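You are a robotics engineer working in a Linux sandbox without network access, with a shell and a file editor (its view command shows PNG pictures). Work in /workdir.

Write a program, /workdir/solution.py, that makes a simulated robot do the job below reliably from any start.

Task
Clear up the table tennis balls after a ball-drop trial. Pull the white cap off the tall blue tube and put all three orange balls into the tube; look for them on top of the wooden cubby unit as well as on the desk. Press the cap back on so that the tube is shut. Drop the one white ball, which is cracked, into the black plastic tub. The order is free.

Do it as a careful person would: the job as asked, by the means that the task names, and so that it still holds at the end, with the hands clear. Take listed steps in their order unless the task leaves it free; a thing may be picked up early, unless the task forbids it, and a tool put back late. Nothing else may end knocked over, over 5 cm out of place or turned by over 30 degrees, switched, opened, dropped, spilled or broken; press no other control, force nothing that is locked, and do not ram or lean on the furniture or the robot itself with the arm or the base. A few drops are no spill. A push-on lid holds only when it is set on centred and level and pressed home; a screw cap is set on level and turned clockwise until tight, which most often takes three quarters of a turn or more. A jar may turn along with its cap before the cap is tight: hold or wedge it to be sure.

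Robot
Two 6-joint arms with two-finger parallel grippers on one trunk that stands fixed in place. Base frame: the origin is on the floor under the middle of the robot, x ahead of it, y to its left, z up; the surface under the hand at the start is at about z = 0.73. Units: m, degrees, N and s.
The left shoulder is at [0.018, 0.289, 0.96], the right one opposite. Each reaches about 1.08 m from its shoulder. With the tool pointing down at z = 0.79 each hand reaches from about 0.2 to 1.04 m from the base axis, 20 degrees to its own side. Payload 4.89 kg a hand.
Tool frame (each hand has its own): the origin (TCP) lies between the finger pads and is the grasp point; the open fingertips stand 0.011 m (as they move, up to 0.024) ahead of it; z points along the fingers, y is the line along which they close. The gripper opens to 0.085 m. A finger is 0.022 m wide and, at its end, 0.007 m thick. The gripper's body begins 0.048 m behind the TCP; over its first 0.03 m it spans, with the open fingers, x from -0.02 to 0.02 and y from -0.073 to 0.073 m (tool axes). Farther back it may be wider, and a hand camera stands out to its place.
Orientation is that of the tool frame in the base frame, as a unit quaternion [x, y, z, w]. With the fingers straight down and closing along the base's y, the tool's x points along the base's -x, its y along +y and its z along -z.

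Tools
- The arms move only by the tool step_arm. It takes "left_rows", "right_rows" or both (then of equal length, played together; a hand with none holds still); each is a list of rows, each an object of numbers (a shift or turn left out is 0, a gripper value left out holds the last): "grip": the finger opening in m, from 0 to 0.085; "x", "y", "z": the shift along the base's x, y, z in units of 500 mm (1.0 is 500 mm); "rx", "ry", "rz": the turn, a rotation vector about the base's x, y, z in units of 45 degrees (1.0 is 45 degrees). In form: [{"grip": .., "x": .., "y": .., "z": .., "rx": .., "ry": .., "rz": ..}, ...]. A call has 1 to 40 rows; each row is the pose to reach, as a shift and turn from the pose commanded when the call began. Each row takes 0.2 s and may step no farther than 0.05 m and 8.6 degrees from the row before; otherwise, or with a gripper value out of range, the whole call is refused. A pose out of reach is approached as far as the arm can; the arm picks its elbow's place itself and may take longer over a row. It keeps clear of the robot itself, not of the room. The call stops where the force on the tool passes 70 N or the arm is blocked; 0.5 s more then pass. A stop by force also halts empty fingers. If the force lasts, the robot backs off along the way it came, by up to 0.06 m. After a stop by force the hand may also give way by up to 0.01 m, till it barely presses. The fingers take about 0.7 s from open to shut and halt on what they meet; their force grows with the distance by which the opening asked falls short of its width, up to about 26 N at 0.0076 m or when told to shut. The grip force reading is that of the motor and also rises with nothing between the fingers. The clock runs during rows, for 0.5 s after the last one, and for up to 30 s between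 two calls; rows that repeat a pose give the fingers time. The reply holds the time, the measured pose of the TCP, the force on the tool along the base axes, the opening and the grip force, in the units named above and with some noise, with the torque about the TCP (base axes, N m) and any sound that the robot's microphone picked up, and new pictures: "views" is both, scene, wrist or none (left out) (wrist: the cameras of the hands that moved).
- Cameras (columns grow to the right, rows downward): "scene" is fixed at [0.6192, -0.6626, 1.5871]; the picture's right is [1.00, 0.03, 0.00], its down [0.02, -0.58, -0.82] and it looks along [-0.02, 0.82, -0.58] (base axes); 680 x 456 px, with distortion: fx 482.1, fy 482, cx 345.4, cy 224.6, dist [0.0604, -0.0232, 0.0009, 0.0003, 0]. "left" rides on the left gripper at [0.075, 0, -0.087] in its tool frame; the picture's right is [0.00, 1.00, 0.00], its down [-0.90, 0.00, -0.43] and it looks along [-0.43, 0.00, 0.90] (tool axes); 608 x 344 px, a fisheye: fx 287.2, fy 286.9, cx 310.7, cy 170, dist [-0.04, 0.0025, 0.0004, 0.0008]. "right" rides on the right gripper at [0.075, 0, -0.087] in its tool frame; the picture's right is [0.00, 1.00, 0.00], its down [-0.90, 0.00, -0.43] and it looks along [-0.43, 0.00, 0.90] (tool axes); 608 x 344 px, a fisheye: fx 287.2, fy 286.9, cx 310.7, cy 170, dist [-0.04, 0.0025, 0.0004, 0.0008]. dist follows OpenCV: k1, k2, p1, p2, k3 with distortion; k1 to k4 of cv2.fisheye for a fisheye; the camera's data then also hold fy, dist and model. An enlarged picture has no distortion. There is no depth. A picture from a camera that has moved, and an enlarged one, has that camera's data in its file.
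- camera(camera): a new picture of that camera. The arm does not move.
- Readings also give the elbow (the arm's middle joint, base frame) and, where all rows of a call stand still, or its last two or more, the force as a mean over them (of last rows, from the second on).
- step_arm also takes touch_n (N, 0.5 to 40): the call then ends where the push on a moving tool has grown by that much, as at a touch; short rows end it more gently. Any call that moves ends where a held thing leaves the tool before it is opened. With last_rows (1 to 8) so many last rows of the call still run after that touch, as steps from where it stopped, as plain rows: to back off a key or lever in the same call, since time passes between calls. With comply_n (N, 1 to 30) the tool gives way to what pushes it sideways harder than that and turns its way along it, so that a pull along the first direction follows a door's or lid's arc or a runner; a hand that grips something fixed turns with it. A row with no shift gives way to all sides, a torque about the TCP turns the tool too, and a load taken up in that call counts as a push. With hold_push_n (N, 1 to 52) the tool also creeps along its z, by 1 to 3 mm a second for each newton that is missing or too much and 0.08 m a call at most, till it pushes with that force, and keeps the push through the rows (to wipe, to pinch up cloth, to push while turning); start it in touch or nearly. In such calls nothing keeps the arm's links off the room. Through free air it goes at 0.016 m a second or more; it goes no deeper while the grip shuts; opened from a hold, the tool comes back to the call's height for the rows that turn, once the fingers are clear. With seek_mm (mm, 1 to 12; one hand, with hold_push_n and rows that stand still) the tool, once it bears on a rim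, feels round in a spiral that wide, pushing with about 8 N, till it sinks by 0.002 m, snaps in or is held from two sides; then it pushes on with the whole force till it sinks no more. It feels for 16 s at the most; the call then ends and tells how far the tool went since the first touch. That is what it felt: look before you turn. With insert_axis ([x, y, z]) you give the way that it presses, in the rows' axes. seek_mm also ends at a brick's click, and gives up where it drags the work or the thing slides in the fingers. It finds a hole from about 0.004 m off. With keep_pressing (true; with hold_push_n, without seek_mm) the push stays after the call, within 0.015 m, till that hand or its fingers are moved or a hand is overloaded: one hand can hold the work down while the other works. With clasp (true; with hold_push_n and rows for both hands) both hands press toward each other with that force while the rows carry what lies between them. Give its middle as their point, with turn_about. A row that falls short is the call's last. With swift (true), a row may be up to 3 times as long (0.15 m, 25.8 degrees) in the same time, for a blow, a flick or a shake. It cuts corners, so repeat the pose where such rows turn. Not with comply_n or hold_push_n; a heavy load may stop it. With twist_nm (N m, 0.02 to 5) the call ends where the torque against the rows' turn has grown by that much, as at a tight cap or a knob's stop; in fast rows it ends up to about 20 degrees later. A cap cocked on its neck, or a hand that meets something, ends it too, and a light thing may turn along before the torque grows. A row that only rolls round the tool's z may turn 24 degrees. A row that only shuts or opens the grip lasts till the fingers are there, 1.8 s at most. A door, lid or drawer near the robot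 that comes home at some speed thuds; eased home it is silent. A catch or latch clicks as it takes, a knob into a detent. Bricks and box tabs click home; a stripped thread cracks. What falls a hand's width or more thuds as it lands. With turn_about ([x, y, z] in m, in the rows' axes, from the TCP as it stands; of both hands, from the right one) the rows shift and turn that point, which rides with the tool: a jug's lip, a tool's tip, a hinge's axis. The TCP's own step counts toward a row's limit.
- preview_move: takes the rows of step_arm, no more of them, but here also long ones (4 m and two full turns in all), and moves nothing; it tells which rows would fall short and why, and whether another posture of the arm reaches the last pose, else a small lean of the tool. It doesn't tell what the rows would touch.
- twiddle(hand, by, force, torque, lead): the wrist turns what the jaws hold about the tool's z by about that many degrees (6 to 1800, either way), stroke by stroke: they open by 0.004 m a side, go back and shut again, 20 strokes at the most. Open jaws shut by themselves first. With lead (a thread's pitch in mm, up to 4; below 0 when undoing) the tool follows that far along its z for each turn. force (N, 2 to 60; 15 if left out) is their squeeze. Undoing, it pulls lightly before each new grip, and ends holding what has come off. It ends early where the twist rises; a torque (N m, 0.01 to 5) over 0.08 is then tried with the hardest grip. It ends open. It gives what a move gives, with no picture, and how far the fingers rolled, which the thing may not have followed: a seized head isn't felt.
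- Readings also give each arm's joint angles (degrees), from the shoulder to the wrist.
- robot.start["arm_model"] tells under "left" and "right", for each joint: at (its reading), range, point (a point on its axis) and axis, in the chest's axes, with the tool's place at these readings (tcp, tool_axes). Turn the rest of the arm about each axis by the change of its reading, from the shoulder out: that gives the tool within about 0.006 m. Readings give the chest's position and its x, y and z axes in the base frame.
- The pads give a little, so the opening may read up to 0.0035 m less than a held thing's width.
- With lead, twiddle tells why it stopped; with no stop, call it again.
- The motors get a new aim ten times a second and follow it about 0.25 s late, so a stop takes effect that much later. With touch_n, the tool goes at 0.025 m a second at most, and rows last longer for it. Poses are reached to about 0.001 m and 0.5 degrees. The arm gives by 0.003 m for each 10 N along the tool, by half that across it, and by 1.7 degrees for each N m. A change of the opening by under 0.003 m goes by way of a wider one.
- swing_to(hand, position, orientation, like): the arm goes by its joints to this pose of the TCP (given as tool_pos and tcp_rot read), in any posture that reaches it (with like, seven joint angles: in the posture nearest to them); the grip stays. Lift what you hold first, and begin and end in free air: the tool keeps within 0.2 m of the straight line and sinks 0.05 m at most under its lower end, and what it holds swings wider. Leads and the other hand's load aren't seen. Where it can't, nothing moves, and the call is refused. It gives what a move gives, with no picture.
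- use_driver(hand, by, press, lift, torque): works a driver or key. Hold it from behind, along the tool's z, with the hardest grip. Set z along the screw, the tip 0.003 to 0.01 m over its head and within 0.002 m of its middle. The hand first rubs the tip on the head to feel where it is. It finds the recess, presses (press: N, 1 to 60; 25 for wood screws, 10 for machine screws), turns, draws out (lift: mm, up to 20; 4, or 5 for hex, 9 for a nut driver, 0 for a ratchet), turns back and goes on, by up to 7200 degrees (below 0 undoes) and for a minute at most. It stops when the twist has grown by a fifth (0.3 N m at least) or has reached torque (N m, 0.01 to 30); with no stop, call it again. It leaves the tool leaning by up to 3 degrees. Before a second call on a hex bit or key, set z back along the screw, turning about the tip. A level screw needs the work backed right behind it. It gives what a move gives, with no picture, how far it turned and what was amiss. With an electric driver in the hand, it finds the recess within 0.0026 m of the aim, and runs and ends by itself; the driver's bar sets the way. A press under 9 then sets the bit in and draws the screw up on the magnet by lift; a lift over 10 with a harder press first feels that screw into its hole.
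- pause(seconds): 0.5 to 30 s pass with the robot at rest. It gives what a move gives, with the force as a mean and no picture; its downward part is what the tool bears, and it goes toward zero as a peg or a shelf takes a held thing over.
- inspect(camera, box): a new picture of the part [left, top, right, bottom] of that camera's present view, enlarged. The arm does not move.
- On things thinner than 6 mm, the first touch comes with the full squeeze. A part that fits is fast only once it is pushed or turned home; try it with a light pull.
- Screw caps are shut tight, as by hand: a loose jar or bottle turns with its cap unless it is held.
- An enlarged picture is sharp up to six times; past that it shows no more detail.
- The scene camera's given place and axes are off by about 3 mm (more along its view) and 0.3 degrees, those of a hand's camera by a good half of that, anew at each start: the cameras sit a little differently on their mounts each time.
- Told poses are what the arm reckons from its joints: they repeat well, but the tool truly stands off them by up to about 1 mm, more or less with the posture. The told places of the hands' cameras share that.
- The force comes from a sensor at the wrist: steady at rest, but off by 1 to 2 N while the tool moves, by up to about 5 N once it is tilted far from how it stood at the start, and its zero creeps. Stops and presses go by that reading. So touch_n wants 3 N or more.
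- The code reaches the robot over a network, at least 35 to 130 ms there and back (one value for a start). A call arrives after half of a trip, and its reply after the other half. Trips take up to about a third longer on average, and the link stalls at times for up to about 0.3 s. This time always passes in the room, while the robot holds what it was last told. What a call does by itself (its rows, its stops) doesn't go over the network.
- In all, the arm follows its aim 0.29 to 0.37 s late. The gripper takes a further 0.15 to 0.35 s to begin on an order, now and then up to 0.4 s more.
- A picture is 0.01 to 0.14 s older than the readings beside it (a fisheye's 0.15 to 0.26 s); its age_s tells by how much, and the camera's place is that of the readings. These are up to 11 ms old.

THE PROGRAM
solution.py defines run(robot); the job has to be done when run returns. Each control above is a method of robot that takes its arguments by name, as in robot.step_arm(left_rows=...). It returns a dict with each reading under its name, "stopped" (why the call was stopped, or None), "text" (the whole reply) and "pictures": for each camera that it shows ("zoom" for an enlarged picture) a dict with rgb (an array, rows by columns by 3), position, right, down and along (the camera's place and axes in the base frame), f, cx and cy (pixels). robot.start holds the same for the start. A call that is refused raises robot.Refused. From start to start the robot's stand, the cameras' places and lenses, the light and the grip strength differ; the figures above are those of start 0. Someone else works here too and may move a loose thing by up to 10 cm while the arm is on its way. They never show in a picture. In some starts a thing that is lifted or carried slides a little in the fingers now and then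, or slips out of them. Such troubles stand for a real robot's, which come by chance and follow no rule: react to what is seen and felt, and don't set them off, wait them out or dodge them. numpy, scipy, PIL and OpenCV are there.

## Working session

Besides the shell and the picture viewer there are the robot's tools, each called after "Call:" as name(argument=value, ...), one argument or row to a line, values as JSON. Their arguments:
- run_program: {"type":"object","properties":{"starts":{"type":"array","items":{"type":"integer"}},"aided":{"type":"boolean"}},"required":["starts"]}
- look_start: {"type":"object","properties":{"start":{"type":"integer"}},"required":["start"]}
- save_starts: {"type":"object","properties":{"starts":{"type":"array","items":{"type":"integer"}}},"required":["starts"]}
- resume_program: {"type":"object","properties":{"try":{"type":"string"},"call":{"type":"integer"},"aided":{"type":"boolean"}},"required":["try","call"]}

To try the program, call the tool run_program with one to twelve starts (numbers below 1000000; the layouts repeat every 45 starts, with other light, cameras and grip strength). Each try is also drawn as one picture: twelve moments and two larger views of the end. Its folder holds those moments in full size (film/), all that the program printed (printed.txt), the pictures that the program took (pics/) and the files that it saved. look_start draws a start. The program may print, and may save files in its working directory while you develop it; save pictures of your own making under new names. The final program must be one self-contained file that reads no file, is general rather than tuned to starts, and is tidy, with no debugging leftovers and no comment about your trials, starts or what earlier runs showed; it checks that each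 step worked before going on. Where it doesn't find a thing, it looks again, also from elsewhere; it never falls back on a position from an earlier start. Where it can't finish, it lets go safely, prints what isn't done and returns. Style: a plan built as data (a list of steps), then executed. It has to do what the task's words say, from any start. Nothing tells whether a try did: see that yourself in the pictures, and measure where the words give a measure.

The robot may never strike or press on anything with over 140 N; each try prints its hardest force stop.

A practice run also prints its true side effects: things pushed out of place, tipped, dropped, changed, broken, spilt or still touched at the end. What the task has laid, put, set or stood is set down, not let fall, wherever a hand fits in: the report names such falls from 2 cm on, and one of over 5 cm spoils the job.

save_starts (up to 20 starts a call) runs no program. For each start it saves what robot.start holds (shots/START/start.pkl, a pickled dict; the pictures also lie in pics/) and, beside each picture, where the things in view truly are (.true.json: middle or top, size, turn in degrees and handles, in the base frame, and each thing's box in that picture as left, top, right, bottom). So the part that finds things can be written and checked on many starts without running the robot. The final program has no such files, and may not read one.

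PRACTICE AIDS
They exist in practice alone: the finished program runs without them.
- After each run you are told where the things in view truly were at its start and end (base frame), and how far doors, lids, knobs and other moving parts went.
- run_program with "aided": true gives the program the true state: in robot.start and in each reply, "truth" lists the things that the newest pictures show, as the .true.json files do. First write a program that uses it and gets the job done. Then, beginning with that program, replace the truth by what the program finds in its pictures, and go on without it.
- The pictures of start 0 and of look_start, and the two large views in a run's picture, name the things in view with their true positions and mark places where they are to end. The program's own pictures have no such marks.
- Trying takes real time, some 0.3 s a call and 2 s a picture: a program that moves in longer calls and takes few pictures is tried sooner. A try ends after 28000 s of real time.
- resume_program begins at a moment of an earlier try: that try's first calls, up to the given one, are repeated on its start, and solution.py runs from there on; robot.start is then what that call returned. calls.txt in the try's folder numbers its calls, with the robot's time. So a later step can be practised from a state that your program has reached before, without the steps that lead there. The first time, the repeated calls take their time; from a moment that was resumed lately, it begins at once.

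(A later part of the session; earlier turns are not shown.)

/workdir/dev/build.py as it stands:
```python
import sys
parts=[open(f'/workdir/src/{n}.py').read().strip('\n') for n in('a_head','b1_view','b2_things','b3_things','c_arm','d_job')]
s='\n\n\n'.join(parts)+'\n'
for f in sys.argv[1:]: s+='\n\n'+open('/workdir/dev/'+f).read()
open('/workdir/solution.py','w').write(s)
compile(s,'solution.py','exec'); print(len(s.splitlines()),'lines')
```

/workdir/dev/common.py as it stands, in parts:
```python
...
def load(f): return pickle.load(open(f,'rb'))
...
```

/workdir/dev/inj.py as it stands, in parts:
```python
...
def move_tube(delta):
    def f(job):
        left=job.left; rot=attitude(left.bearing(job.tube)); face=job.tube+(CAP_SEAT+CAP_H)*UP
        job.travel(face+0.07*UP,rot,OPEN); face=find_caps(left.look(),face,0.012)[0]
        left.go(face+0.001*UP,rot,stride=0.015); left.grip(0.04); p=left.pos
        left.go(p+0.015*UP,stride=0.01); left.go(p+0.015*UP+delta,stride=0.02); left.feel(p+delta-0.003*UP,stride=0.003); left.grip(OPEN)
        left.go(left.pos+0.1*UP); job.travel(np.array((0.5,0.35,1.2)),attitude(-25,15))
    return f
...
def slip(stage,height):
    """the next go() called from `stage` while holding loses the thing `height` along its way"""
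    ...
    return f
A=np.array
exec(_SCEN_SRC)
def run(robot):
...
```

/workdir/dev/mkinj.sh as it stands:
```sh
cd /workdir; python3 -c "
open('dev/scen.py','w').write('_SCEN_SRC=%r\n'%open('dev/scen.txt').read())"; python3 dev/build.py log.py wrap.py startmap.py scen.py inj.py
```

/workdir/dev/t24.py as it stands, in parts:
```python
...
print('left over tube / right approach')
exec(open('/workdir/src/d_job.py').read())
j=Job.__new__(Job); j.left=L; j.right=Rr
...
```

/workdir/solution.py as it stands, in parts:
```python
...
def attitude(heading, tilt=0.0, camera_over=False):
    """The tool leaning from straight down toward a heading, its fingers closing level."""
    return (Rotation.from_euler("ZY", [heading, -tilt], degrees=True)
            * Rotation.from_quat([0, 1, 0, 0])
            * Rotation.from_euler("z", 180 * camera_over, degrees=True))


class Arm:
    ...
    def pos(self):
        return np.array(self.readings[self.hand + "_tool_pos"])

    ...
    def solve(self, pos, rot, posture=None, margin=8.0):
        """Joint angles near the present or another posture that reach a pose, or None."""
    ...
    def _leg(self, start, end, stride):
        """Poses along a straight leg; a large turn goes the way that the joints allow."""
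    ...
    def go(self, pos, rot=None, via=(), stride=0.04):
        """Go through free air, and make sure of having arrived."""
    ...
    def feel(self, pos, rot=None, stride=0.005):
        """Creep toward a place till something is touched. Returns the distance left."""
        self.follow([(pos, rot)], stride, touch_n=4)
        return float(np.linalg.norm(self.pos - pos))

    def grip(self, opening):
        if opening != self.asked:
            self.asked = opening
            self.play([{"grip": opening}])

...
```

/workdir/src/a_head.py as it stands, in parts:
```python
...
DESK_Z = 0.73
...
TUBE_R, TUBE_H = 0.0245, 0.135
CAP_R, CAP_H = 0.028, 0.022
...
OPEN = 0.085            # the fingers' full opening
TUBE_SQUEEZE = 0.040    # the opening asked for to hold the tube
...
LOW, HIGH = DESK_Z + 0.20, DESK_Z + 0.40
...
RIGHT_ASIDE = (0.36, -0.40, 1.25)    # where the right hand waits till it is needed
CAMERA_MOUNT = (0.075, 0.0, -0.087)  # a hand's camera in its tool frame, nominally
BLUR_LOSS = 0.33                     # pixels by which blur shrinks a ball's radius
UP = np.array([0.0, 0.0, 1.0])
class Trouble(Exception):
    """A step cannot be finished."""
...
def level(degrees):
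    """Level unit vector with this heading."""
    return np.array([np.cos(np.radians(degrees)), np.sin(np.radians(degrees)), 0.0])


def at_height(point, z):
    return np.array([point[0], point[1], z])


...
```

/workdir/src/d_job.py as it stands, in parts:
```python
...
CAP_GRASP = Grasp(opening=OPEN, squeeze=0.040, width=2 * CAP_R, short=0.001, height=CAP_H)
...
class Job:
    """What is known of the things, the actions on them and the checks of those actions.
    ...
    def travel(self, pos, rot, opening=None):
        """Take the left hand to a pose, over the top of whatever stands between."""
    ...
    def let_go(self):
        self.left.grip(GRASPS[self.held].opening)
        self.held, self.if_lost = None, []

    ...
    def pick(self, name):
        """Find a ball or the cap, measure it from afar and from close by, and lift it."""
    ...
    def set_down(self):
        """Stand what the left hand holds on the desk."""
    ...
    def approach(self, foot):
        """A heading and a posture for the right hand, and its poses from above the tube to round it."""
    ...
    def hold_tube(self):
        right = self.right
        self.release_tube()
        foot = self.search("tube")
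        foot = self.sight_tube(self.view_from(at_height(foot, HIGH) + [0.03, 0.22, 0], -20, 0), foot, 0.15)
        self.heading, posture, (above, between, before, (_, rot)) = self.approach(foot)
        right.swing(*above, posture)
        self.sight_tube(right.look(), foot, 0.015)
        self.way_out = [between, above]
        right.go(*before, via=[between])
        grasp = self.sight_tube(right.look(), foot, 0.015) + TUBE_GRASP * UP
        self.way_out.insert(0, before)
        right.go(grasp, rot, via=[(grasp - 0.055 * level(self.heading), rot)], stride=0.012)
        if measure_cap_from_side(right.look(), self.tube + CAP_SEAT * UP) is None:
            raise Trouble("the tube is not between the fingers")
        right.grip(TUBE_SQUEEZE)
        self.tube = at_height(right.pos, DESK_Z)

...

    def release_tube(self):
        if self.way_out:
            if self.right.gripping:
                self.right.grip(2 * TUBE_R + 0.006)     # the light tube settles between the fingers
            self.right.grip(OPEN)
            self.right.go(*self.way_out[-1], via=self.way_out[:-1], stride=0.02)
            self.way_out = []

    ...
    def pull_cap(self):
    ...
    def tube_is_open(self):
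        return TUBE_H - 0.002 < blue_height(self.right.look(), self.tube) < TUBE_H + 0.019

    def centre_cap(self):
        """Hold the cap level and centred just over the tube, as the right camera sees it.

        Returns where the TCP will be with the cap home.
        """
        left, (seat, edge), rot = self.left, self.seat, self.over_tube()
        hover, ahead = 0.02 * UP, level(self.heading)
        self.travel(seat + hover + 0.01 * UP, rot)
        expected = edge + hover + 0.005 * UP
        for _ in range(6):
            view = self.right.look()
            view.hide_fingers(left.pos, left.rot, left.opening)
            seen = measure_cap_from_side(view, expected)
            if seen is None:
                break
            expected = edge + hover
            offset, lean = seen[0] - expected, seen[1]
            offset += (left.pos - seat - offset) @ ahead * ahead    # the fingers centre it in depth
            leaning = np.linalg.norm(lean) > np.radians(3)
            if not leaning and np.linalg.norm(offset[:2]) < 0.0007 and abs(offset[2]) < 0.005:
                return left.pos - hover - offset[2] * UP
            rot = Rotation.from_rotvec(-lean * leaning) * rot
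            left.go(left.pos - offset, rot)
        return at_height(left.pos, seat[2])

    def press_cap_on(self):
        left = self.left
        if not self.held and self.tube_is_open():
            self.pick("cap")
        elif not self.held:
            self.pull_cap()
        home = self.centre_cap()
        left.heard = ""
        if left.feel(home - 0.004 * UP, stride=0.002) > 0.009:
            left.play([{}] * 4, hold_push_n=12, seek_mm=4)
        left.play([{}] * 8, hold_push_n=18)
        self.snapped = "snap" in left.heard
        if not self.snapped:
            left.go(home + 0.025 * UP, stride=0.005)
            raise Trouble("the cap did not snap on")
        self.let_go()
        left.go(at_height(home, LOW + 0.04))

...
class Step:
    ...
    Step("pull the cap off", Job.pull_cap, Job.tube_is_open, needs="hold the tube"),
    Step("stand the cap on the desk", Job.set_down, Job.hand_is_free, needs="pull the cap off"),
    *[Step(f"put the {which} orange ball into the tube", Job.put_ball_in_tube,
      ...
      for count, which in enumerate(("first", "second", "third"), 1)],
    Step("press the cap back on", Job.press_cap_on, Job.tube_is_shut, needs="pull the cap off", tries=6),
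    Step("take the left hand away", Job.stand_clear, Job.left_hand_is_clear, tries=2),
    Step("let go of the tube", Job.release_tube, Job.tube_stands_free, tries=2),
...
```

Call:
run_program(
  starts=[17,20,21,22,23,24,25,26],
  aided=true,
)

```text
start 17: the program ran to its end; ended at 270 s after 174 calls; force stops 0; side effects: ball tube was pushed out of place; picture: runs/024_start17/film.png
truly, at the start (base frame, m): ball tube middle [0.5, -0.12, 0.797], turned 180.0 degrees; table tennis ball middle [0.942, 0.13, 1.046], turned 44.0 degrees; table tennis ball middle [0.57, 0.085, 0.754], turned -15.0 degrees; table tennis ball middle [0.585, 0.02, 0.754], turned 179.0 degrees; cracked ball middle [0.646, 0.003, 0.751], turned -83.0 degrees; plastic tub middle [0.817, 0.212, 0.956], turned 180.0 degrees; ball tube cap middle [0.5, -0.12, 0.868], turned 180.0 degrees
truly, at the end (base frame, m): ball tube middle [0.431, -0.19, 0.797], turned 180.0 degrees; plastic tub middle [0.817, 0.212, 0.956], turned 180.0 degrees; ball tube cap middle [0.431, -0.19, 0.868], turned 180.0 degrees; usb stick middle [0.586, -0.125, 0.734], turned -110.0 degrees; gamepad plug middle [0.673, -0.361, 0.742], turned 13.0 degrees; ball tray middle [0.61, 0.07, 0.746], turned 180.0 degrees; wooden riser middle [0.817, 0.212, 0.809], turned 180.0 degrees
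truly, parts that move: space bar slides from 0 (shut) to 1 (open) mm: -0 at the start, -0 to -0 on the way, -0 at the end
The job is done.

start 20: the program ran to its end; ended at 270 s after 174 calls; force stops 0; side effects: none; picture: runs/024_start20/film.png
truly, at the start (base frame, m): ball tube middle [0.5, -0.12, 0.797], turned 180.0 degrees; table tennis ball middle [0.942, 0.13, 1.046], turned 44.0 degrees; table tennis ball middle [0.57, 0.085, 0.754], turned -15.0 degrees; table tennis ball middle [0.585, 0.02, 0.754], turned 179.0 degrees; cracked ball middle [0.646, 0.003, 0.751], turned -83.0 degrees; plastic tub middle [0.817, 0.212, 0.956], turned 180.0 degrees; ball tube cap middle [0.5, -0.12, 0.868], turned 180.0 degrees
truly, at the end (base frame, m): ball tube middle [0.459, -0.141, 0.797], turned 180.0 degrees; plastic tub middle [0.817, 0.212, 0.956], turned 180.0 degrees; ball tube cap middle [0.459, -0.141, 0.868], turned -180.0 degrees; usb stick middle [0.586, -0.125, 0.734], turned -110.0 degrees; gamepad plug middle [0.673, -0.361, 0.742], turned 13.0 degrees; round laptop jack middle [0.792, -0.336, 0.742], turned 13.0 degrees; ball tray middle [0.61, 0.07, 0.746], turned 180.0 degrees; wooden riser middle [0.817, 0.212, 0.809], turned 180.0 degrees
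truly, parts that move: glue gun power button slides from 0 (shut) to 2 (open) mm: -0 at the start, -0 to -0 on the way, -0 at the end; space bar slides from 0 (shut) to 1 (open) mm: -0 at the start, -0 to -0 on the way, -0 at the end
The job is done.

start 21: the program ran to its end; ended at 357 s after 261 calls; force stops 0; side effects: none; picture: runs/024_start21/film.png
truly, at the start (base frame, m): ball tube middle [0.55, -0.12, 0.797], turned 180.0 degrees; table tennis ball middle [0.992, 0.13, 1.046], turned 44.0 degrees; table tennis ball middle [0.62, 0.085, 0.754], turned -15.0 degrees; table tennis ball middle [0.635, 0.02, 0.754], turned 179.0 degrees; cracked ball middle [0.696, 0.003, 0.751], turned -83.0 degrees; plastic tub middle [0.867, 0.212, 0.956], turned 180.0 degrees; ball tube cap middle [0.55, -0.12, 0.868], turned 180.0 degrees
truly, at the end (base frame, m): ball tube middle [0.551, -0.121, 0.797], turned 180.0 degrees; table tennis ball middle [0.992, 0.13, 1.046], turned 44.0 degrees; table tennis ball middle [0.43, 0.061, 0.75], turned -43.0 degrees; table tennis ball middle [0.635, 0.02, 0.754], turned 179.0 degrees; plastic tub middle [0.867, 0.212, 0.956], turned 180.0 degrees; ball tube cap middle [0.551, -0.121, 0.868], turned -179.0 degrees; usb stick middle [0.636, -0.125, 0.734], turned -110.0 degrees; gamepad plug middle [0.723, -0.361, 0.742], turned 13.0 degrees; ball tray middle [0.66, 0.07, 0.746], turned 180.0 degrees
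Trying to stand the cap on the desk: the cap slipped out of the fingers
Trying to put the first orange ball into the tube: the ball does not go into the tube
Trying to put the first orange ball into the tube: the ball does not go into the tube
Trying to put the first orange ball into the tube: the ball does not go into the tube
Trying to put the first orange ball into the tube: the ball does not go into the tube
Trying to put the first orange ball into the tube: the ball does not go into the tube
Trying to put the first orange ball into the tube: the ball does not go into the tube
Trying to put the second orange ball into the tube: the ball does not go into the tube
Trying to put the second orange ball into the tube: the ball does not go into the tube
Trying to put the second orange ball into the tube: the ball does not go into the tube
Trying to put the second orange ball into the tube: the ball does not go into the tube
Trying to put the second orange ball into the tube: the ball does not go into the tube
Trying to put the second orange ball into the tube: the ball does not go into the tube
Trying to put the third orange ball into the tube: the ball does not go into the tube
Trying to put the third orange ball into the tube: the ball does not go into the tube
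Trying to put the third orange ball into the tube: the ball does not go into the tube
Trying to put the third orange ball into the tube: the ball does not go into the tube
Trying to put the third orange ball into the tube: the ball does not go into the tube
Trying to put the third orange ball into the tube: the ball does not go into the tube
Not done: put the first orange ball into the tube; put the second orange ball into the tube; put the third orange ball into the tube

start 22: the program ran to its end; ended at 379 s after 267 calls; force stops 0; side effects: none; picture: runs/024_start22/film.png
truly, at the start (base frame, m): ball tube middle [0.5, -0.07, 0.797], turned -180.0 degrees; table tennis ball middle [0.942, 0.18, 1.046], turned 44.0 degrees; table tennis ball middle [0.57, 0.135, 0.754], turned -15.0 degrees; table tennis ball middle [0.585, 0.07, 0.754], turned 179.0 degrees; cracked ball middle [0.646, 0.053, 0.751], turned -83.0 degrees; plastic tub middle [0.817, 0.262, 0.956], turned -180.0 degrees; ball tube cap middle [0.5, -0.07, 0.868], turned -180.0 degrees
truly, at the end (base frame, m): ball tube middle [0.5, -0.07, 0.797], turned 180.0 degrees; table tennis ball middle [0.942, 0.18, 1.046], turned 44.0 degrees; table tennis ball middle [0.431, 0.11, 0.75], turned -35.0 degrees; table tennis ball middle [0.585, 0.07, 0.754], turned 179.0 degrees; cracked ball middle [0.824, 0.26, 0.909], turned -35.0 degrees; plastic tub middle [0.817, 0.262, 0.956], turned 180.0 degrees; ball tube cap middle [0.5, -0.07, 0.868], turned -179.0 degrees; usb stick middle [0.586, -0.075, 0.734], turned -110.0 degrees; gamepad plug middle [0.673, -0.311, 0.742], turned 13.0 degrees; ball tray middle [0.61, 0.12, 0.746], turned -180.0 degrees; wooden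 riser middle [0.817, 0.262, 0.809], turned 180.0 degrees
Trying to stand the cap on the desk: the cap slipped out of the fingers
Trying to put the first orange ball into the tube: the ball does not go into the tube
Trying to put the first orange ball into the tube: the ball does not go into the tube
Trying to put the first orange ball into the tube: the ball does not go into the tube
Trying to put the first orange ball into the tube: the ball does not go into the tube
Trying to put the first orange ball into the tube: the ball does not go into the tube
Trying to put the first orange ball into the tube: the ball does not go into the tube
Trying to put the second orange ball into the tube: the ball does not go into the tube
Trying to put the second orange ball into the tube: the ball does not go into the tube
Trying to put the second orange ball into the tube: the ball does not go into the tube
Trying to put the second orange ball into the tube: the ball does not go into the tube
Trying to put the second orange ball into the tube: the ball does not go into the tube
Trying to put the second orange ball into the tube: the ball does not go into the tube
Trying to put the third orange ball into the tube: the ball does not go into the tube
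Trying to put the third orange ball into the tube: the ball does not go into the tube
Trying to put the third orange ball into the tube: the ball does not go into the tube
Trying to put the third orange ball into the tube: the ball does not go into the tube
Trying to put the third orange ball into the tube: the ball does not go into the tube
Trying to put the third orange ball into the tube: the ball does not go into the tube
Not done: put the first orange ball into the tube; put the second orange ball into the tube; put the third orange ball into the tube

start 23: the program ran to its end; ended at 351 s after 261 calls; force stops 0; side effects: none; picture: runs/024_start23/film.png
truly, at the start (base frame, m): ball tube middle [0.5, -0.12, 0.797], turned 180.0 degrees; table tennis ball middle [0.942, 0.13, 1.046], turned 44.0 degrees; table tennis ball middle [0.57, 0.085, 0.754], turned -15.0 degrees; table tennis ball middle [0.585, 0.02, 0.754], turned 179.0 degrees; cracked ball middle [0.646, 0.003, 0.751], turned -83.0 degrees; plastic tub middle [0.817, 0.212, 0.956], turned 180.0 degrees; ball tube cap middle [0.5, -0.12, 0.868], turned 180.0 degrees
truly, at the end (base frame, m): ball tube middle [0.501, -0.121, 0.797], turned -180.0 degrees; table tennis ball middle [0.942, 0.13, 1.046], turned 44.0 degrees; table tennis ball middle [0.43, 0.06, 0.75], turned -41.0 degrees; table tennis ball middle [0.585, 0.02, 0.754], turned 179.0 degrees; cracked ball middle [0.824, 0.21, 0.908], turned -28.0 degrees; plastic tub middle [0.817, 0.212, 0.956], turned 180.0 degrees; ball tube cap middle [0.501, -0.121, 0.868], turned -179.0 degrees; usb stick middle [0.586, -0.125, 0.734], turned -110.0 degrees; gamepad plug middle [0.673, -0.361, 0.742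], turned 13.0 degrees; ball tray middle [0.61, 0.07, 0.746], turned -180.0 degrees; wooden riser middle [0.817, 0.212, 0.809], turned 180.0 degrees
Trying to stand the cap on the desk: the cap slipped out of the fingers
Trying to put the first orange ball into the tube: the ball does not go into the tube
Trying to put the first orange ball into the tube: the ball does not go into the tube
Trying to put the first orange ball into the tube: the ball does not go into the tube
Trying to put the first orange ball into the tube: the ball does not go into the tube
Trying to put the first orange ball into the tube: the ball does not go into the tube
Trying to put the first orange ball into the tube: the ball does not go into the tube
Trying to put the second orange ball into the tube: the ball does not go into the tube
Trying to put the second orange ball into the tube: the ball does not go into the tube
Trying to put the second orange ball into the tube: the ball does not go into the tube
Trying to put the second orange ball into the tube: the ball does not go into the tube
Trying to put the second orange ball into the tube: the ball does not go into the tube
Trying to put the second orange ball into the tube: the ball does not go into the tube
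Trying to put the third orange ball into the tube: the ball does not go into the tube
Trying to put the third orange ball into the tube: the ball does not go into the tube
Trying to put the third orange ball into the tube: the ball does not go into the tube
Trying to put the third orange ball into the tube: the ball does not go into the tube
Trying to put the third orange ball into the tube: the ball does not go into the tube
Trying to put the third orange ball into the tube: the ball does not go into the tube
Not done: put the first orange ball into the tube; put the second orange ball into the tube; put the third orange ball into the tube

start 24: the program ran to its end; ended at 297 s after 185 calls; force stops 0; side effects: none; picture: runs/024_start24/film.png
truly, at the start (base frame, m): ball tube middle [0.5, -0.07, 0.797], turned 180.0 degrees; table tennis ball middle [0.942, 0.18, 1.046], turned 44.0 degrees; table tennis ball middle [0.57, 0.135, 0.754], turned -15.0 degrees; table tennis ball middle [0.585, 0.07, 0.754], turned 179.0 degrees; cracked ball middle [0.646, 0.053, 0.751], turned -83.0 degrees; plastic tub middle [0.817, 0.262, 0.956], turned 180.0 degrees; ball tube cap middle [0.5, -0.07, 0.868], turned 180.0 degrees
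truly, at the end (base frame, m): ball tube middle [0.5, -0.07, 0.797], turned 180.0 degrees; plastic tub middle [0.817, 0.262, 0.956], turned 180.0 degrees; ball tube cap middle [0.5, -0.07, 0.868], turned 180.0 degrees; usb stick middle [0.586, -0.075, 0.734], turned -110.0 degrees; gamepad plug middle [0.673, -0.311, 0.742], turned 13.0 degrees; ball tray middle [0.61, 0.119, 0.746], turned 180.0 degrees; wooden riser middle [0.817, 0.262, 0.809], turned 180.0 degrees
truly, parts that move: glue gun power button slides from 0 (shut) to 2 (open) mm: -0 at the start, -0 to -0 on the way, -0 at the end; space bar slides from 0 (shut) to 1 (open) mm: -0 at the start, -0 to -0 on the way, -0 at the end
Trying to put the third orange ball into the tube: the orange ball slipped out of the fingers
The job is done.

start 25: the program ran to its end; ended at 303 s after 198 calls; force stops 0; side effects: none; picture: runs/024_start25/film.png
truly, at the start (base frame, m): ball tube middle [0.5, -0.12, 0.797], turned 180.0 degrees; table tennis ball middle [0.942, 0.13, 1.046], turned 44.0 degrees; table tennis ball middle [0.57, 0.085, 0.754], turned -15.0 degrees; table tennis ball middle [0.585, 0.02, 0.754], turned 179.0 degrees; cracked ball middle [0.646, 0.003, 0.751], turned -83.0 degrees; plastic tub middle [0.817, 0.212, 0.956], turned 180.0 degrees; ball tube cap middle [0.5, -0.12, 0.868], turned 180.0 degrees
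truly, at the end (base frame, m): ball tube middle [0.5, -0.12, 0.797], turned -180.0 degrees; plastic tub middle [0.817, 0.212, 0.956], turned 180.0 degrees; ball tube cap middle [0.5, -0.12, 0.868], turned -180.0 degrees; usb stick middle [0.586, -0.125, 0.734], turned -110.0 degrees; gamepad plug middle [0.673, -0.361, 0.742], turned 13.0 degrees; ball tray middle [0.611, 0.069, 0.746], turned -180.0 degrees; wooden riser middle [0.817, 0.212, 0.809], turned 180.0 degrees
truly, parts that move: glue gun power button slides from 0 (shut) to 2 (open) mm: -0 at the start, -0 to -0 on the way, -0 at the end; space bar slides from 0 (shut) to 1 (open) mm: -0 at the start, -0 to -0 on the way, -0 at the end
Trying to drop the white ball into the tub: the white ball slipped out of the fingers
The job is done.

start 26: the program ran to its end; ended at 454 s after 245 calls; force stops 0; side effects: none; picture: runs/024_start26/film.png
truly, at the start (base frame, m): ball tube middle [0.5, -0.07, 0.797], turned 180.0 degrees; table tennis ball middle [0.942, 0.18, 1.046], turned 44.0 degrees; table tennis ball middle [0.57, 0.135, 0.754], turned -15.0 degrees; table tennis ball middle [0.585, 0.07, 0.754], turned 179.0 degrees; cracked ball middle [0.646, 0.053, 0.751], turned -83.0 degrees; plastic tub middle [0.817, 0.262, 0.956], turned 180.0 degrees; ball tube cap middle [0.5, -0.07, 0.868], turned 180.0 degrees
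truly, at the end (base frame, m): ball tube middle [0.501, -0.071, 0.797], turned 180.0 degrees; table tennis ball middle [0.499, -0.071, 0.834], turned 176.0 degrees; cracked ball middle [0.827, 0.266, 0.908], turned -34.0 degrees; plastic tub middle [0.817, 0.262, 0.956], turned 180.0 degrees; usb stick middle [0.586, -0.075, 0.734], turned -110.0 degrees; ball tube cap middle [0.417, 0.11, 0.741], turned 103.0 degrees; gamepad plug middle [0.673, -0.311, 0.742], turned 13.0 degrees; ball tray middle [0.61, 0.12, 0.746], turned 180.0 degrees; wooden riser middle [0.817, 0.262, 0.809], turned 180.0 degrees
truly, parts that move: space bar slides from 0 (shut) to 1 (open) mm: -0 at the start, -0 to -0 on the way, -0 at the end
Trying to press the cap back on: the cap slipped out of the fingers
Trying to press the cap back on: the cap did not snap on
Trying to press the cap back on: the cap did not snap on
Trying to press the cap back on: the cap did not snap on
Trying to press the cap back on: the cap did not snap on
Trying to press the cap back on: the cap did not snap on
Not done: press the cap back on
```

```bash
cd /workdir; sed -n '/== stand the cap/,/== put the first/p' runs/024_start23/log.txt | cut -c1-220; grep -m3 "cap=" runs/024_start23/log.txt | cut -c1-100; grep "cap=" runs/024_start2[123]/log.txt | cut -c1-160 | head -30; echo; sed -n '/== press the cap/,$p' runs/024_start26/log.txt | cut -c1-220 | head -70
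```

```text
== stand the cap on the desk
!! inject at stand the cap
!! injected
   #60 attempt-tubeisopen step l t87 p[0.5009, -0.1203, 0.9299] F[-0.2, -0.1, -0.1] o0.0564 g36 q6 -8  
!! SLIP cap [ 0.5009 -0.1203  0.9299]
   #61 attempt-tubeisopen step l t88 p[0.5009, -0.1203, 0.9299] F[-0.2, 0.0, -0.1] o0.0692 g0 q6 -8  
   #62 attempt-tubeisopen step l t90 p[0.5009, -0.1203, 0.9299] F[-0.2, 0.1, 0.0] o0.0692 g0 q6 -8  
   #63 attempt-tubeisopen step l t92 p[0.43, 0.0607, 0.9702] F[-0.1, 0.1, -0.4] o0.0692 g0 q6 7  
   #64 attempt-tubeisopen step l t93 p[0.43, 0.0609, 0.9705] F[-0.2, -0.1, 0.1] o0.0401 g0 q6 7  
!! Trying to stand the cap on the desk: the cap slipped out of the fingers
== put the first orange ball into the tube
   #4 truth tube=[0.5, -0.12, 0.797] O1=[0.942, 0.13, 1.046] O2=[0.57, 0.085, 0.754] O3=[0.585, 0.02
   #57 truth cap=[0.5, -0.12, 0.903]
   #69 truth tube=[0.5, -0.12, 0.798] cap=[0.5, -0.12, 0.869]
runs/024_start21/log.txt:   #4 truth tube=[0.55, -0.12, 0.797] O1=[0.992, 0.13, 1.046] O2=[0.62, 0.085, 0.754] O3=[0.635, 0.02, 0.754] W=[0.696, 0.003, 0.751] t
runs/024_start21/log.txt:   #50 truth tube=[0.551, -0.12, 0.798] cap=[0.551, -0.12, 0.868]
runs/024_start21/log.txt:   #57 truth cap=[0.551, -0.12, 0.902] tilt 1
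runs/024_start21/log.txt:   #69 truth cap=[0.551, -0.121, 0.869]
runs/024_start21/log.txt:   #86 truth tube=[0.551, -0.121, 0.798] O2=[0.551, -0.12, 0.917] cap=[0.551, -0.121, 0.868]
runs/024_start21/log.txt:   #242 truth cap=[0.552, -0.121, 0.902]
runs/024_start21/log.txt:   #245 truth cap=[0.551, -0.12, 0.897]
runs/024_start21/log.txt:   #248 truth cap=[0.551, -0.12, 0.888] tilt 1
runs/024_start21/log.txt:   #255 truth cap=[0.551, -0.121, 0.868]
runs/024_start22/log.txt:   #4 truth tube=[0.5, -0.07, 0.797] O1=[0.942, 0.18, 1.046] O2=[0.57, 0.135, 0.754] O3=[0.585, 0.07, 0.754] W=[0.646, 0.053, 0.751] tu
runs/024_start22/log.txt:   #57 truth cap=[0.5, -0.07, 0.902] tilt 1
runs/024_start22/log.txt:   #69 truth cap=[0.5, -0.07, 0.869]
runs/024_start22/log.txt:   #242 truth cap=[0.5, -0.069, 0.903] tilt 1
runs/024_start22/log.txt:   #245 truth cap=[0.5, -0.069, 0.9] tilt 1
runs/024_start22/log.txt:   #248 truth cap=[0.5, -0.07, 0.889]
runs/024_start22/log.txt:   #251 truth cap=[0.501, -0.071, 0.888]
runs/024_start22/log.txt:   #254 truth cap=[0.5, -0.07, 0.889]
runs/024_start22/log.txt:   #261 truth cap=[0.5, -0.07, 0.868]
runs/024_start23/log.txt:   #4 truth tube=[0.5, -0.12, 0.797] O1=[0.942, 0.13, 1.046] O2=[0.57, 0.085, 0.754] O3=[0.585, 0.02, 0.754] W=[0.646, 0.003, 0.751] tu
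runs/024_start23/log.txt:   #57 truth cap=[0.5, -0.12, 0.903]
runs/024_start23/log.txt:   #69 truth tube=[0.5, -0.12, 0.798] cap=[0.5, -0.12, 0.869]
runs/024_start23/log.txt:   #86 truth tube=[0.5, -0.12, 0.797] O2=[0.5, -0.12, 0.917] cap=[0.5, -0.12, 0.868]
runs/024_start23/log.txt:   #134 truth O2=[0.499, -0.119, 0.917] cap=[0.5, -0.121, 0.868]
runs/024_start23/log.txt:   #140 truth O2=[0.5, -0.119, 0.917] cap=[0.5, -0.12, 0.868]
runs/024_start23/log.txt:   #170 truth tube=[0.5, -0.121, 0.798] O2=[0.429, 0.061, 0.956] cap=[0.5, -0.121, 0.868]
runs/024_start23/log.txt:   #242 truth cap=[0.501, -0.121, 0.902] tilt 1
runs/024_start23/log.txt:   #245 truth cap=[0.501, -0.12, 0.898]
runs/024_start23/log.txt:   #248 truth cap=[0.501, -0.121, 0.888]
runs/024_start23/log.txt:   #255 truth cap=[0.5, -0.121, 0.868]
runs/024_start23/log.txt:   #261 truth tube=[0.501, -0.121, 0.797] cap=[0.501, -0.121, 0.868]

== press the cap back on
!! inject at press
!! injected
      blue_height -> 0.1365 (0.0s)
      stance -> att[-41.   0.   0.] (0.1s)
   #131 presscapon-tubeisopen step l t201 p[0.5555, -0.1203, 0.9302] F[-0.3, -0.5, -0.5] o0.0848 g0 q6 -6  
   #132 presscapon-tubeisopen step l t203 p[0.415, 0.1108, 0.9718] F[0.5, -0.3, -0.2] o0.0848 g0 q6 -17  
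      find_caps -> [[0.4142 0.1109 0.752 ]] (1.0s)
      find_rim -> [[0.5402 0.1196 0.762  0.031 ], 0.3031] (0.2s)
      stance -> att[-41.   0.   0.] (0.1s)
   #135 presscapon-pick step l t207 p[0.4145, 0.1117, 0.9328] F[0.0, -0.2, -0.4] o0.0848 g0 q6 -16  
   #136 presscapon-pick step l t213 p[0.4135, 0.1106, 0.8113] F[-0.1, 0.1, -0.3] o0.0848 g0 q6 -16  
      find_caps -> [[0.4146 0.1117 0.752 ], [0.4118 0.1163 0.752 ]] (0.1s)
   #139 presscapon-pick step l t215 p[0.4151, 0.1111, 0.7925] F[0.2, 0.6, -0.2] o0.0848 g0 q6 -17  
   #140 presscapon-pick step l t217 p[0.4143, 0.1118, 0.7529] F[0.0, -0.1, -0.4] o0.0848 g0 q6 -17  
   #141 presscapon-pick step l t220 p[0.414, 0.1119, 0.7528] F[0.2, 0.3, -0.4] o0.0565 g28 q6 -17  
   #142 presscapon-pick step l t221 p[0.4144, 0.1124, 0.8029] F[0.2, 0.0, -0.7] o0.0565 g28 q6 -17  
   #143 presscapon-pick step l t222 p[0.4144, 0.1124, 0.8329] F[-0.1, 0.1, -0.4] o0.0565 g28 q6 -17  
!! SLIP cap [0.4144 0.1124 0.8329]
   #144 presscapon-pick step l t223 p[0.4145, 0.1124, 0.833] F[-0.2, 0.2, -0.3] o0.0693 g0 q6 -17  
   #145 presscapon-pick step l t225 p[0.4144, 0.1124, 0.833] F[0.1, 0.1, -0.5] o0.0693 g0 q6 -17  
   #146 presscapon-pick step l t228 p[0.5006, -0.0702, 0.9101] F[-0.6, -0.2, -0.2] o0.0693 g0 q6 -7  
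   #147 presscapon-pick step l t230 p[0.5004, -0.0701, 0.91] F[-0.4, 0.1, 0.2] o0.0399 g0 q6 -7  
!! Trying to press the cap back on: the cap slipped out of the fingers
   #150 truth O2=[0.499, -0.07, 0.754] cap=[0.376, 0.067, 0.741] tilt 180
      blue_height -> 0.1365 (0.0s)
      stance -> att[-41.   0.   0.] (0.1s)
   #151 presscapon-tubeisopen step l t235 p[0.5002, -0.0701, 0.93] F[-0.6, 0.1, -0.4] o0.0399 g0 q6 -7  
   #152 presscapon-tubeisopen step l t236 p[0.5002, -0.0701, 0.9299] F[-0.5, 0.2, -0.8] o0.0853 g0 q6 -7  
   #153 presscapon-tubeisopen step l t238 p[0.4148, 0.112, 0.9716] F[0.0, -0.1, -0.7] o0.0853 g0 q6 -17  
      find_caps -> [[0.3747 0.0674 0.752 ]] (0.8s)
      find_rim -> [[0.4597 0.1233 0.762  0.0025], 0.2602] (0.2s)
      stance -> att[-48.   0.   0.] (0.1s)
   #156 presscapon-pick step l t242 p[0.3749, 0.0676, 0.9324] F[0.7, 0.1, -0.2] o0.0853 g0 q6 -16  
   #157 presscapon-pick step l t248 p[0.3746, 0.0673, 0.8121] F[0.1, 0.0, -0.7] o0.0853 g0 q6 -16  
   #159 truth O2=[0.499, -0.071, 0.754]
      find_caps -> [[0.3745 0.0681 0.752 ]] (0.1s)
   #160 presscapon-pick step l t250 p[0.3743, 0.0681, 0.7919] F[0.1, -0.1, 0.6] o0.0853 g0 q6 -16  
   #161 presscapon-pick step l t253 p[0.3744, 0.068, 0.7529] F[0.1, -0.7, 0.4] o0.0853 g0 q6 -17  
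   #162 presscapon-pick step l t255 p[0.3743, 0.068, 0.7531] F[0.2, 0.0, 0.7] o0.0561 g28 q6 -17  
   #163 presscapon-pick step l t256 p[0.3741, 0.0683, 0.8027] F[-0.1, 0.3, -1.0] o0.0561 g28 q6 -17  
   #164 presscapon-pick step l t259 p[0.5005, -0.0703, 0.9106] F[0.4, 0.3, -0.4] o0.0556 g28 q6 -7  
   #166 truth tube=[0.501, -0.071, 0.798] O1=[0.499, -0.071, 0.834] O3=[0.502, -0.071, 0.794] cap=[0.502, -0.071, 0.9] tilt 180
      measure_cap_from_side -> [[ 0.5025 -0.07    0.8886], [0.0007 0.0007 0.    ]] (0.4s)
   #167 presscapon-centrecap step l t262 p[0.5001, -0.069, 0.8983] F[0.3, -0.3, 0.3] o0.0556 g27 q6 -7  
   #169 truth tube=[0.5, -0.07, 0.798] O1=[0.499, -0.07, 0.834] O2=[0.499, -0.07, 0.754] O3=[0.502, -0.07, 0.794] cap=[0.501, -0.07, 0.887] tilt 180
      measure_cap_from_side -> [[ 0.5009 -0.0698  0.8763], [-0.0119 -0.0127 -0.    ]] (0.3s)
   #170 presscapon-centrecap step l t266 p[0.5001, -0.0691, 0.8869] F[-0.3, 0.2, 0.6] o0.0556 g28 q6 -7 STOP stopped in row 9 (left hand): the force on the tool changed by as much as was asked; the commanded pose now li 
   #171 presscapon-centrecap step l t283 p[0.5, -0.0691, 0.8868] F[0.6, -1.6, 8.0] o0.0556 g27 q6 -8  the left tool went since the first touch: [-0.0003, 0.0001, 0.0]
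   #172 presscapon-centrecap step l t285 p[0.5003, -0.0693, 0.8867] F[-1.2, 0.6, 16.9] o0.0556 g28 q6 -8  
   #173 presscapon-centrecap step l t287 p[0.4999, -0.0681, 0.8954] F[-0.4, 0.4, -1.1] o0.0556 g28 q6 -8  
   #174 presscapon-centrecap step l t288 p[0.5002, -0.0689, 0.904] F[0.3, 0.2, -0.9] o0.0556 g28 q6 -7  
!! Trying to press the cap back on: the cap did not snap on
   #176 presscapon-centrecap step l t292 p[0.5006, -0.0694, 0.9102] F[-0.6, 0.3, -0.2] o0.0556 g28 q6 -7  
   #178 truth cap=[0.502, -0.07, 0.899] tilt 180
      measure_cap_from_side -> [[ 0.502  -0.0697  0.8881], [0.0004 0.0004 0.    ]] (0.4s)
   #179 presscapon-centrecap step l t295 p[0.4989, -0.0693, 0.8983] F[0.4, 0.4, -0.2] o0.0556 g28 q6 -7  
   #181 truth cap=[0.5, -0.07, 0.887] tilt 180
      measure_cap_from_side -> [[ 0.5012 -0.0691  0.876 ], [-0.0058 -0.0062 -0.    ]] (0.3s)
   #182 presscapon-centrecap step l t297 p[0.4999, -0.0686, 0.8983] F[0.1, 0.4, -0.7] o0.0556 g27 q6 -7  
   #184 truth cap=[0.501, -0.069, 0.887] tilt 180
      measure_cap_from_side -> [[ 0.5009 -0.0694  0.8763], [-0.0098 -0.0104 -0.    ]] (0.4s)
   #185 presscapon-centrecap step l t301 p[0.5, -0.0692, 0.887] F[-0.5, 0.2, 0.3] o0.0556 g28 q6 -7 STOP stopped in row 9 (left hand): the force on the tool changed by as much as was asked; the commanded pose now li 
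   #186 presscapon-centrecap step l t319 p[0.4999, -0.0695, 0.8869] F[1.1, 1.2, 7.5] o0.0556 g28 q6 -8  the left tool went since the first touch: [-0.0003, -0.0002, 0.0]
   #187 presscapon-centrecap step l t321 p[0.5002, -0.07, 0.8868] F[-0.4, 2.4, 18.5] o0.0556 g28 q6 -7  
   #188 presscapon-centrecap step l t323 p[0.4977, -0.0683, 0.8949] F[-0.4, 0.0, -0.4] o0.0556 g28 q6 -7  
   #189 presscapon-centrecap step l t324 p[0.5004, -0.0682, 0.9039] F[-0.4, 0.2, -0.6] o0.0556 g28 q6 -7  
!! Trying to press the cap back on: the cap did not snap on
   #191 presscapon-centrecap step l t328 p[0.5006, -0.0693, 0.9099] F[-0.6, 0.1, -0.3] o0.0556 g28 q6 -7  
   #193 truth cap=[0.502, -0.07, 0.899] tilt 180
```

```bash
cd /workdir && cp -r src dev/src_024 && python3 - <<'EOF'
p='src/d_job.py'; s=open(p).read()
s=s.replace('''    def centre_cap(self):
''','''    def put_cap_aside(self):
        if not self.held and not self.tube_is_open():
            self.pull_cap()
        self.set_down()

    def cap_is_aside(self):
        return not self.held and self.tube_is_open()

    def turn_cap_over(self):
        """Leave the cap lying on the tube's rim, and turn it over there with the right hand."""
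        right, hold = self.right, (self.right.pos, self.right.rot)
        self.let_go()
        self.travel(at_height(self.tube, HIGH) + BESIDE_TUBE, attitude(0))
        middle = self.tube + (TUBE_H + CAP_H / 2) * UP
        above, rot = middle + 0.08 * UP, attitude(self.heading, 80, camera_over=True)
        try:
            self.open_right_hand()
            right.go(middle, rot, stride=0.01)
            right.grip(CAP_GRASP.squeeze)
            right.go(above, Rotation.from_rotvec(np.pi * level(self.heading)) * rot, via=[(above, rot)])
            right.go(middle + 0.015 * UP)
            right.feel(middle - 0.006 * UP, stride=0.002)
        finally:
            right.grip(OPEN)
            right.go(*hold, via=[(above, None), (above, rot)], stride=0.02)
            right.grip(TUBE_SQUEEZE)

    def centre_cap(self):
''')
s=s.replace('''        if not self.snapped:
            left.go(home + 0.025 * UP, stride=0.005)
            raise Trouble("the cap did not snap on")
''','''        if not self.snapped and left.pos[2] > home[2] + 0.005:
            self.turn_cap_over()
            raise Trouble("the cap only lay on the rim, and has been turned over")
        if not self.snapped:
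            left.go(home + 0.025 * UP, stride=0.005)
            raise Trouble("the cap did not snap on")
''')
s=s.replace('''    def release_tube(self):
        if self.way_out:
            if self.right.gripping:
                self.right.grip(2 * TUBE_R + 0.006)     # the light tube settles between the fingers
            self.right.grip(OPEN)
''','''    def open_right_hand(self):
        """Ease off first, so that the light tube settles between the fingers."""
        if self.right.gripping:
            self.right.grip(2 * TUBE_R + 0.006)
        self.right.grip(OPEN)

    def release_tube(self):
        if self.way_out:
            self.open_right_hand()
''')
s=s.replace("at_height(foot, HIGH) + [0.03, 0.22, 0], -20, 0)","at_height(foot, HIGH) + BESIDE_TUBE, -20, 0)")
s=s.replace('''Step("stand the cap on the desk", Job.set_down, Job.hand_is_free, needs="pull the cap off")''','''Step("stand the cap on the desk", Job.put_cap_aside, Job.cap_is_aside, needs="pull the cap off")''')
s=s.replace('''needs="pull the cap off", tries=6),
    Step("take the left''','''needs="pull the cap off", tries=8),
    Step("take the left''')
open(p,'w').write(s)
p='src/a_head.py'; s=open(p).read()
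s=s.replace('''CAMERA_MOUNT = ''','''BESIDE_TUBE = (0.03, 0.22, 0.0)      # how far the left hand keeps off while the right one moves
CAMERA_MOUNT = ''',1)
open(p,'w').write(s)
EOF
python3 dev/build.py && cat > dev/t37.py <<'EOF'
import sys,pickle; sys.path.insert(0,'/workdir')
import numpy as np
from solution import *
np.set_printoptions(precision=0,suppress=True,linewidth=200)
class R: pass
r=R(); r.start=pickle.load(open(f'/workdir/shots/0/start.pkl','rb'))
job=Job(r); arm=job.right
for foot in [(0.5,-0.12),(0.55,-0.12),(0.5,-0.07),(0.43,-0.19),(0.62,-0.1)]:
    foot=np.array([*foot,DESK_Z]); h,P,_=job.approach(foot); arm.posture=P
    mid=foot+0.146*UP; rot=attitude(h,80,True); over=Rotation.from_rotvec(np.pi*level(h))*rot
    print(foot*1000,*[arm.solve(p,q,margin=0) for p,q in ((mid,rot),(mid+0.08*UP,rot),(mid+0.08*UP,over),(mid,over))])
    legs=arm._leg((mid+0.08*UP,rot),(mid+0.08*UP,over),0.04); print(len(legs),[int(arm.solve(p,q,margin=-9)[6]) for p,q in legs])
EOF
python3 dev/t37.py
```

```text
1433 lines
[ 500. -120.  730.] [  1.  16.   0. 138.  51. -50.  -9.] [  1.   3.   0. 134.  34. -50.  -9.] [   1.   13.    0.  145.   81.  -50. -171.] [   1.   31.    0.  145.  100.  -50. -171.]
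23 [-15, -22, -29, -36, -43, -51, -58, -65, -72, -79, -86, -93, -100, -107, -114, -121, -128, -136, -143, -150, -157, -164, -171]
[ 550. -120.  730.] [  3.  20.   0. 131.  49. -54.  -7.] [  3.   9.   0. 128.  34. -54.  -7.] [   3.   17.    0.  138.   77.  -54. -173.] [   3.   32.    0.  138.   93.  -54. -173.]
23 [-14, -21, -28, -36, -43, -50, -57, -64, -72, -79, -86, -93, -100, -107, -115, -122, -129, -136, -143, -151, -158, -165, -172]
[500. -70. 730.] [  9.  19.   0. 133.  50. -53.  -8.] [  9.   7.   0. 130.  34. -53.  -8.] [   9.   16.    0.  140.   78.  -53. -172.] [   9.   32.    0.  140.   95.  -53. -172.]
23 [-14, -21, -29, -36, -43, -50, -57, -64, -72, -79, -86, -93, -100, -107, -115, -122, -129, -136, -143, -150, -158, -165, -172]
[ 430. -190.  730.] [-21.  20.   0. 133.  85.  27.  20.] [-21.   8.   0. 130.  70.  27.  20.] [-21.  27.   0. 121.  36.  27. 160.] [-21.  38.   0. 121.  47.  27. 160.]
23 [26, 32, 38, 44, 50, 56, 62, 68, 74, 80, 86, 93, 99, 105, 111, 117, 123, 129, 135, 141, 147, 153, 159]
[ 620. -100.  730.] [  6.  26.   0. 120.  44. -59.  -6.] [  6.  17.   0. 117.  32. -59.  -6.] [   6.   23.    0.  126.   71.  -59. -174.] [   6.   36.    0.  127.   84.  -59. -174.]
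23 [-13, -20, -27, -35, -42, -49, -57, -64, -71, -79, -86, -93, -100, -108, -115, -122, -130, -137, -144, -152, -159, -166, -173]
```

```bash
cd /workdir && python3 - <<'EOF'
p='src/d_job.py'; s=open(p).read()
s=s.replace('attitude(self.heading, 80, camera_over=True)','attitude(self.heading, 78, camera_over=True)')
s=s.replace('''            right.go(*hold, via=[(above, None), (above, rot)], stride=0.02)
            right.grip(TUBE_SQUEEZE)
''','''            right.go(*hold, via=[(above, None), (above, rot)], stride=0.02)
            right.grip(TUBE_SQUEEZE)
        self.pull_cap()
''')
s=s.replace('''"""Leave the cap lying on the tube's rim, and turn it over there with the right hand."""''','''"""Leave the cap lying on the tube's rim, turn it over with the right hand and take it back."""''')
open(p,'w').write(s)
EOF
cat >> dev/inj.py <<'EOF'
EOF
python3 - <<'EOF'
p='/workdir/dev/inj.py'; s=open(p).read()
if 'def flip' not in s:
    s=s.replace("A=np.array\n",'''def flip(job):
    job.pick('cap'); home=job.centre_cap(); job.left.go(home+0.006*UP,stride=0.003); job.turn_cap_over(); job.set_down()
A=np.array
''')
    open(p,'w').write(s)
EOF
cat > dev/scen.txt <<'EOF'
SCEN={
21:[('stand the cap',slip('bare_place',0.01))],
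26:[('press',slip('centre_cap',0.03))],
27:[('press',flip)],
28:[('press',flip)],
29:[('press',flip)],
17:[('hold the tube',move_tube(A([-0.04,-0.02,0]))),('press',flip)],
}
EOF
sh dev/mkinj.sh
```

```text
1596 lines
```

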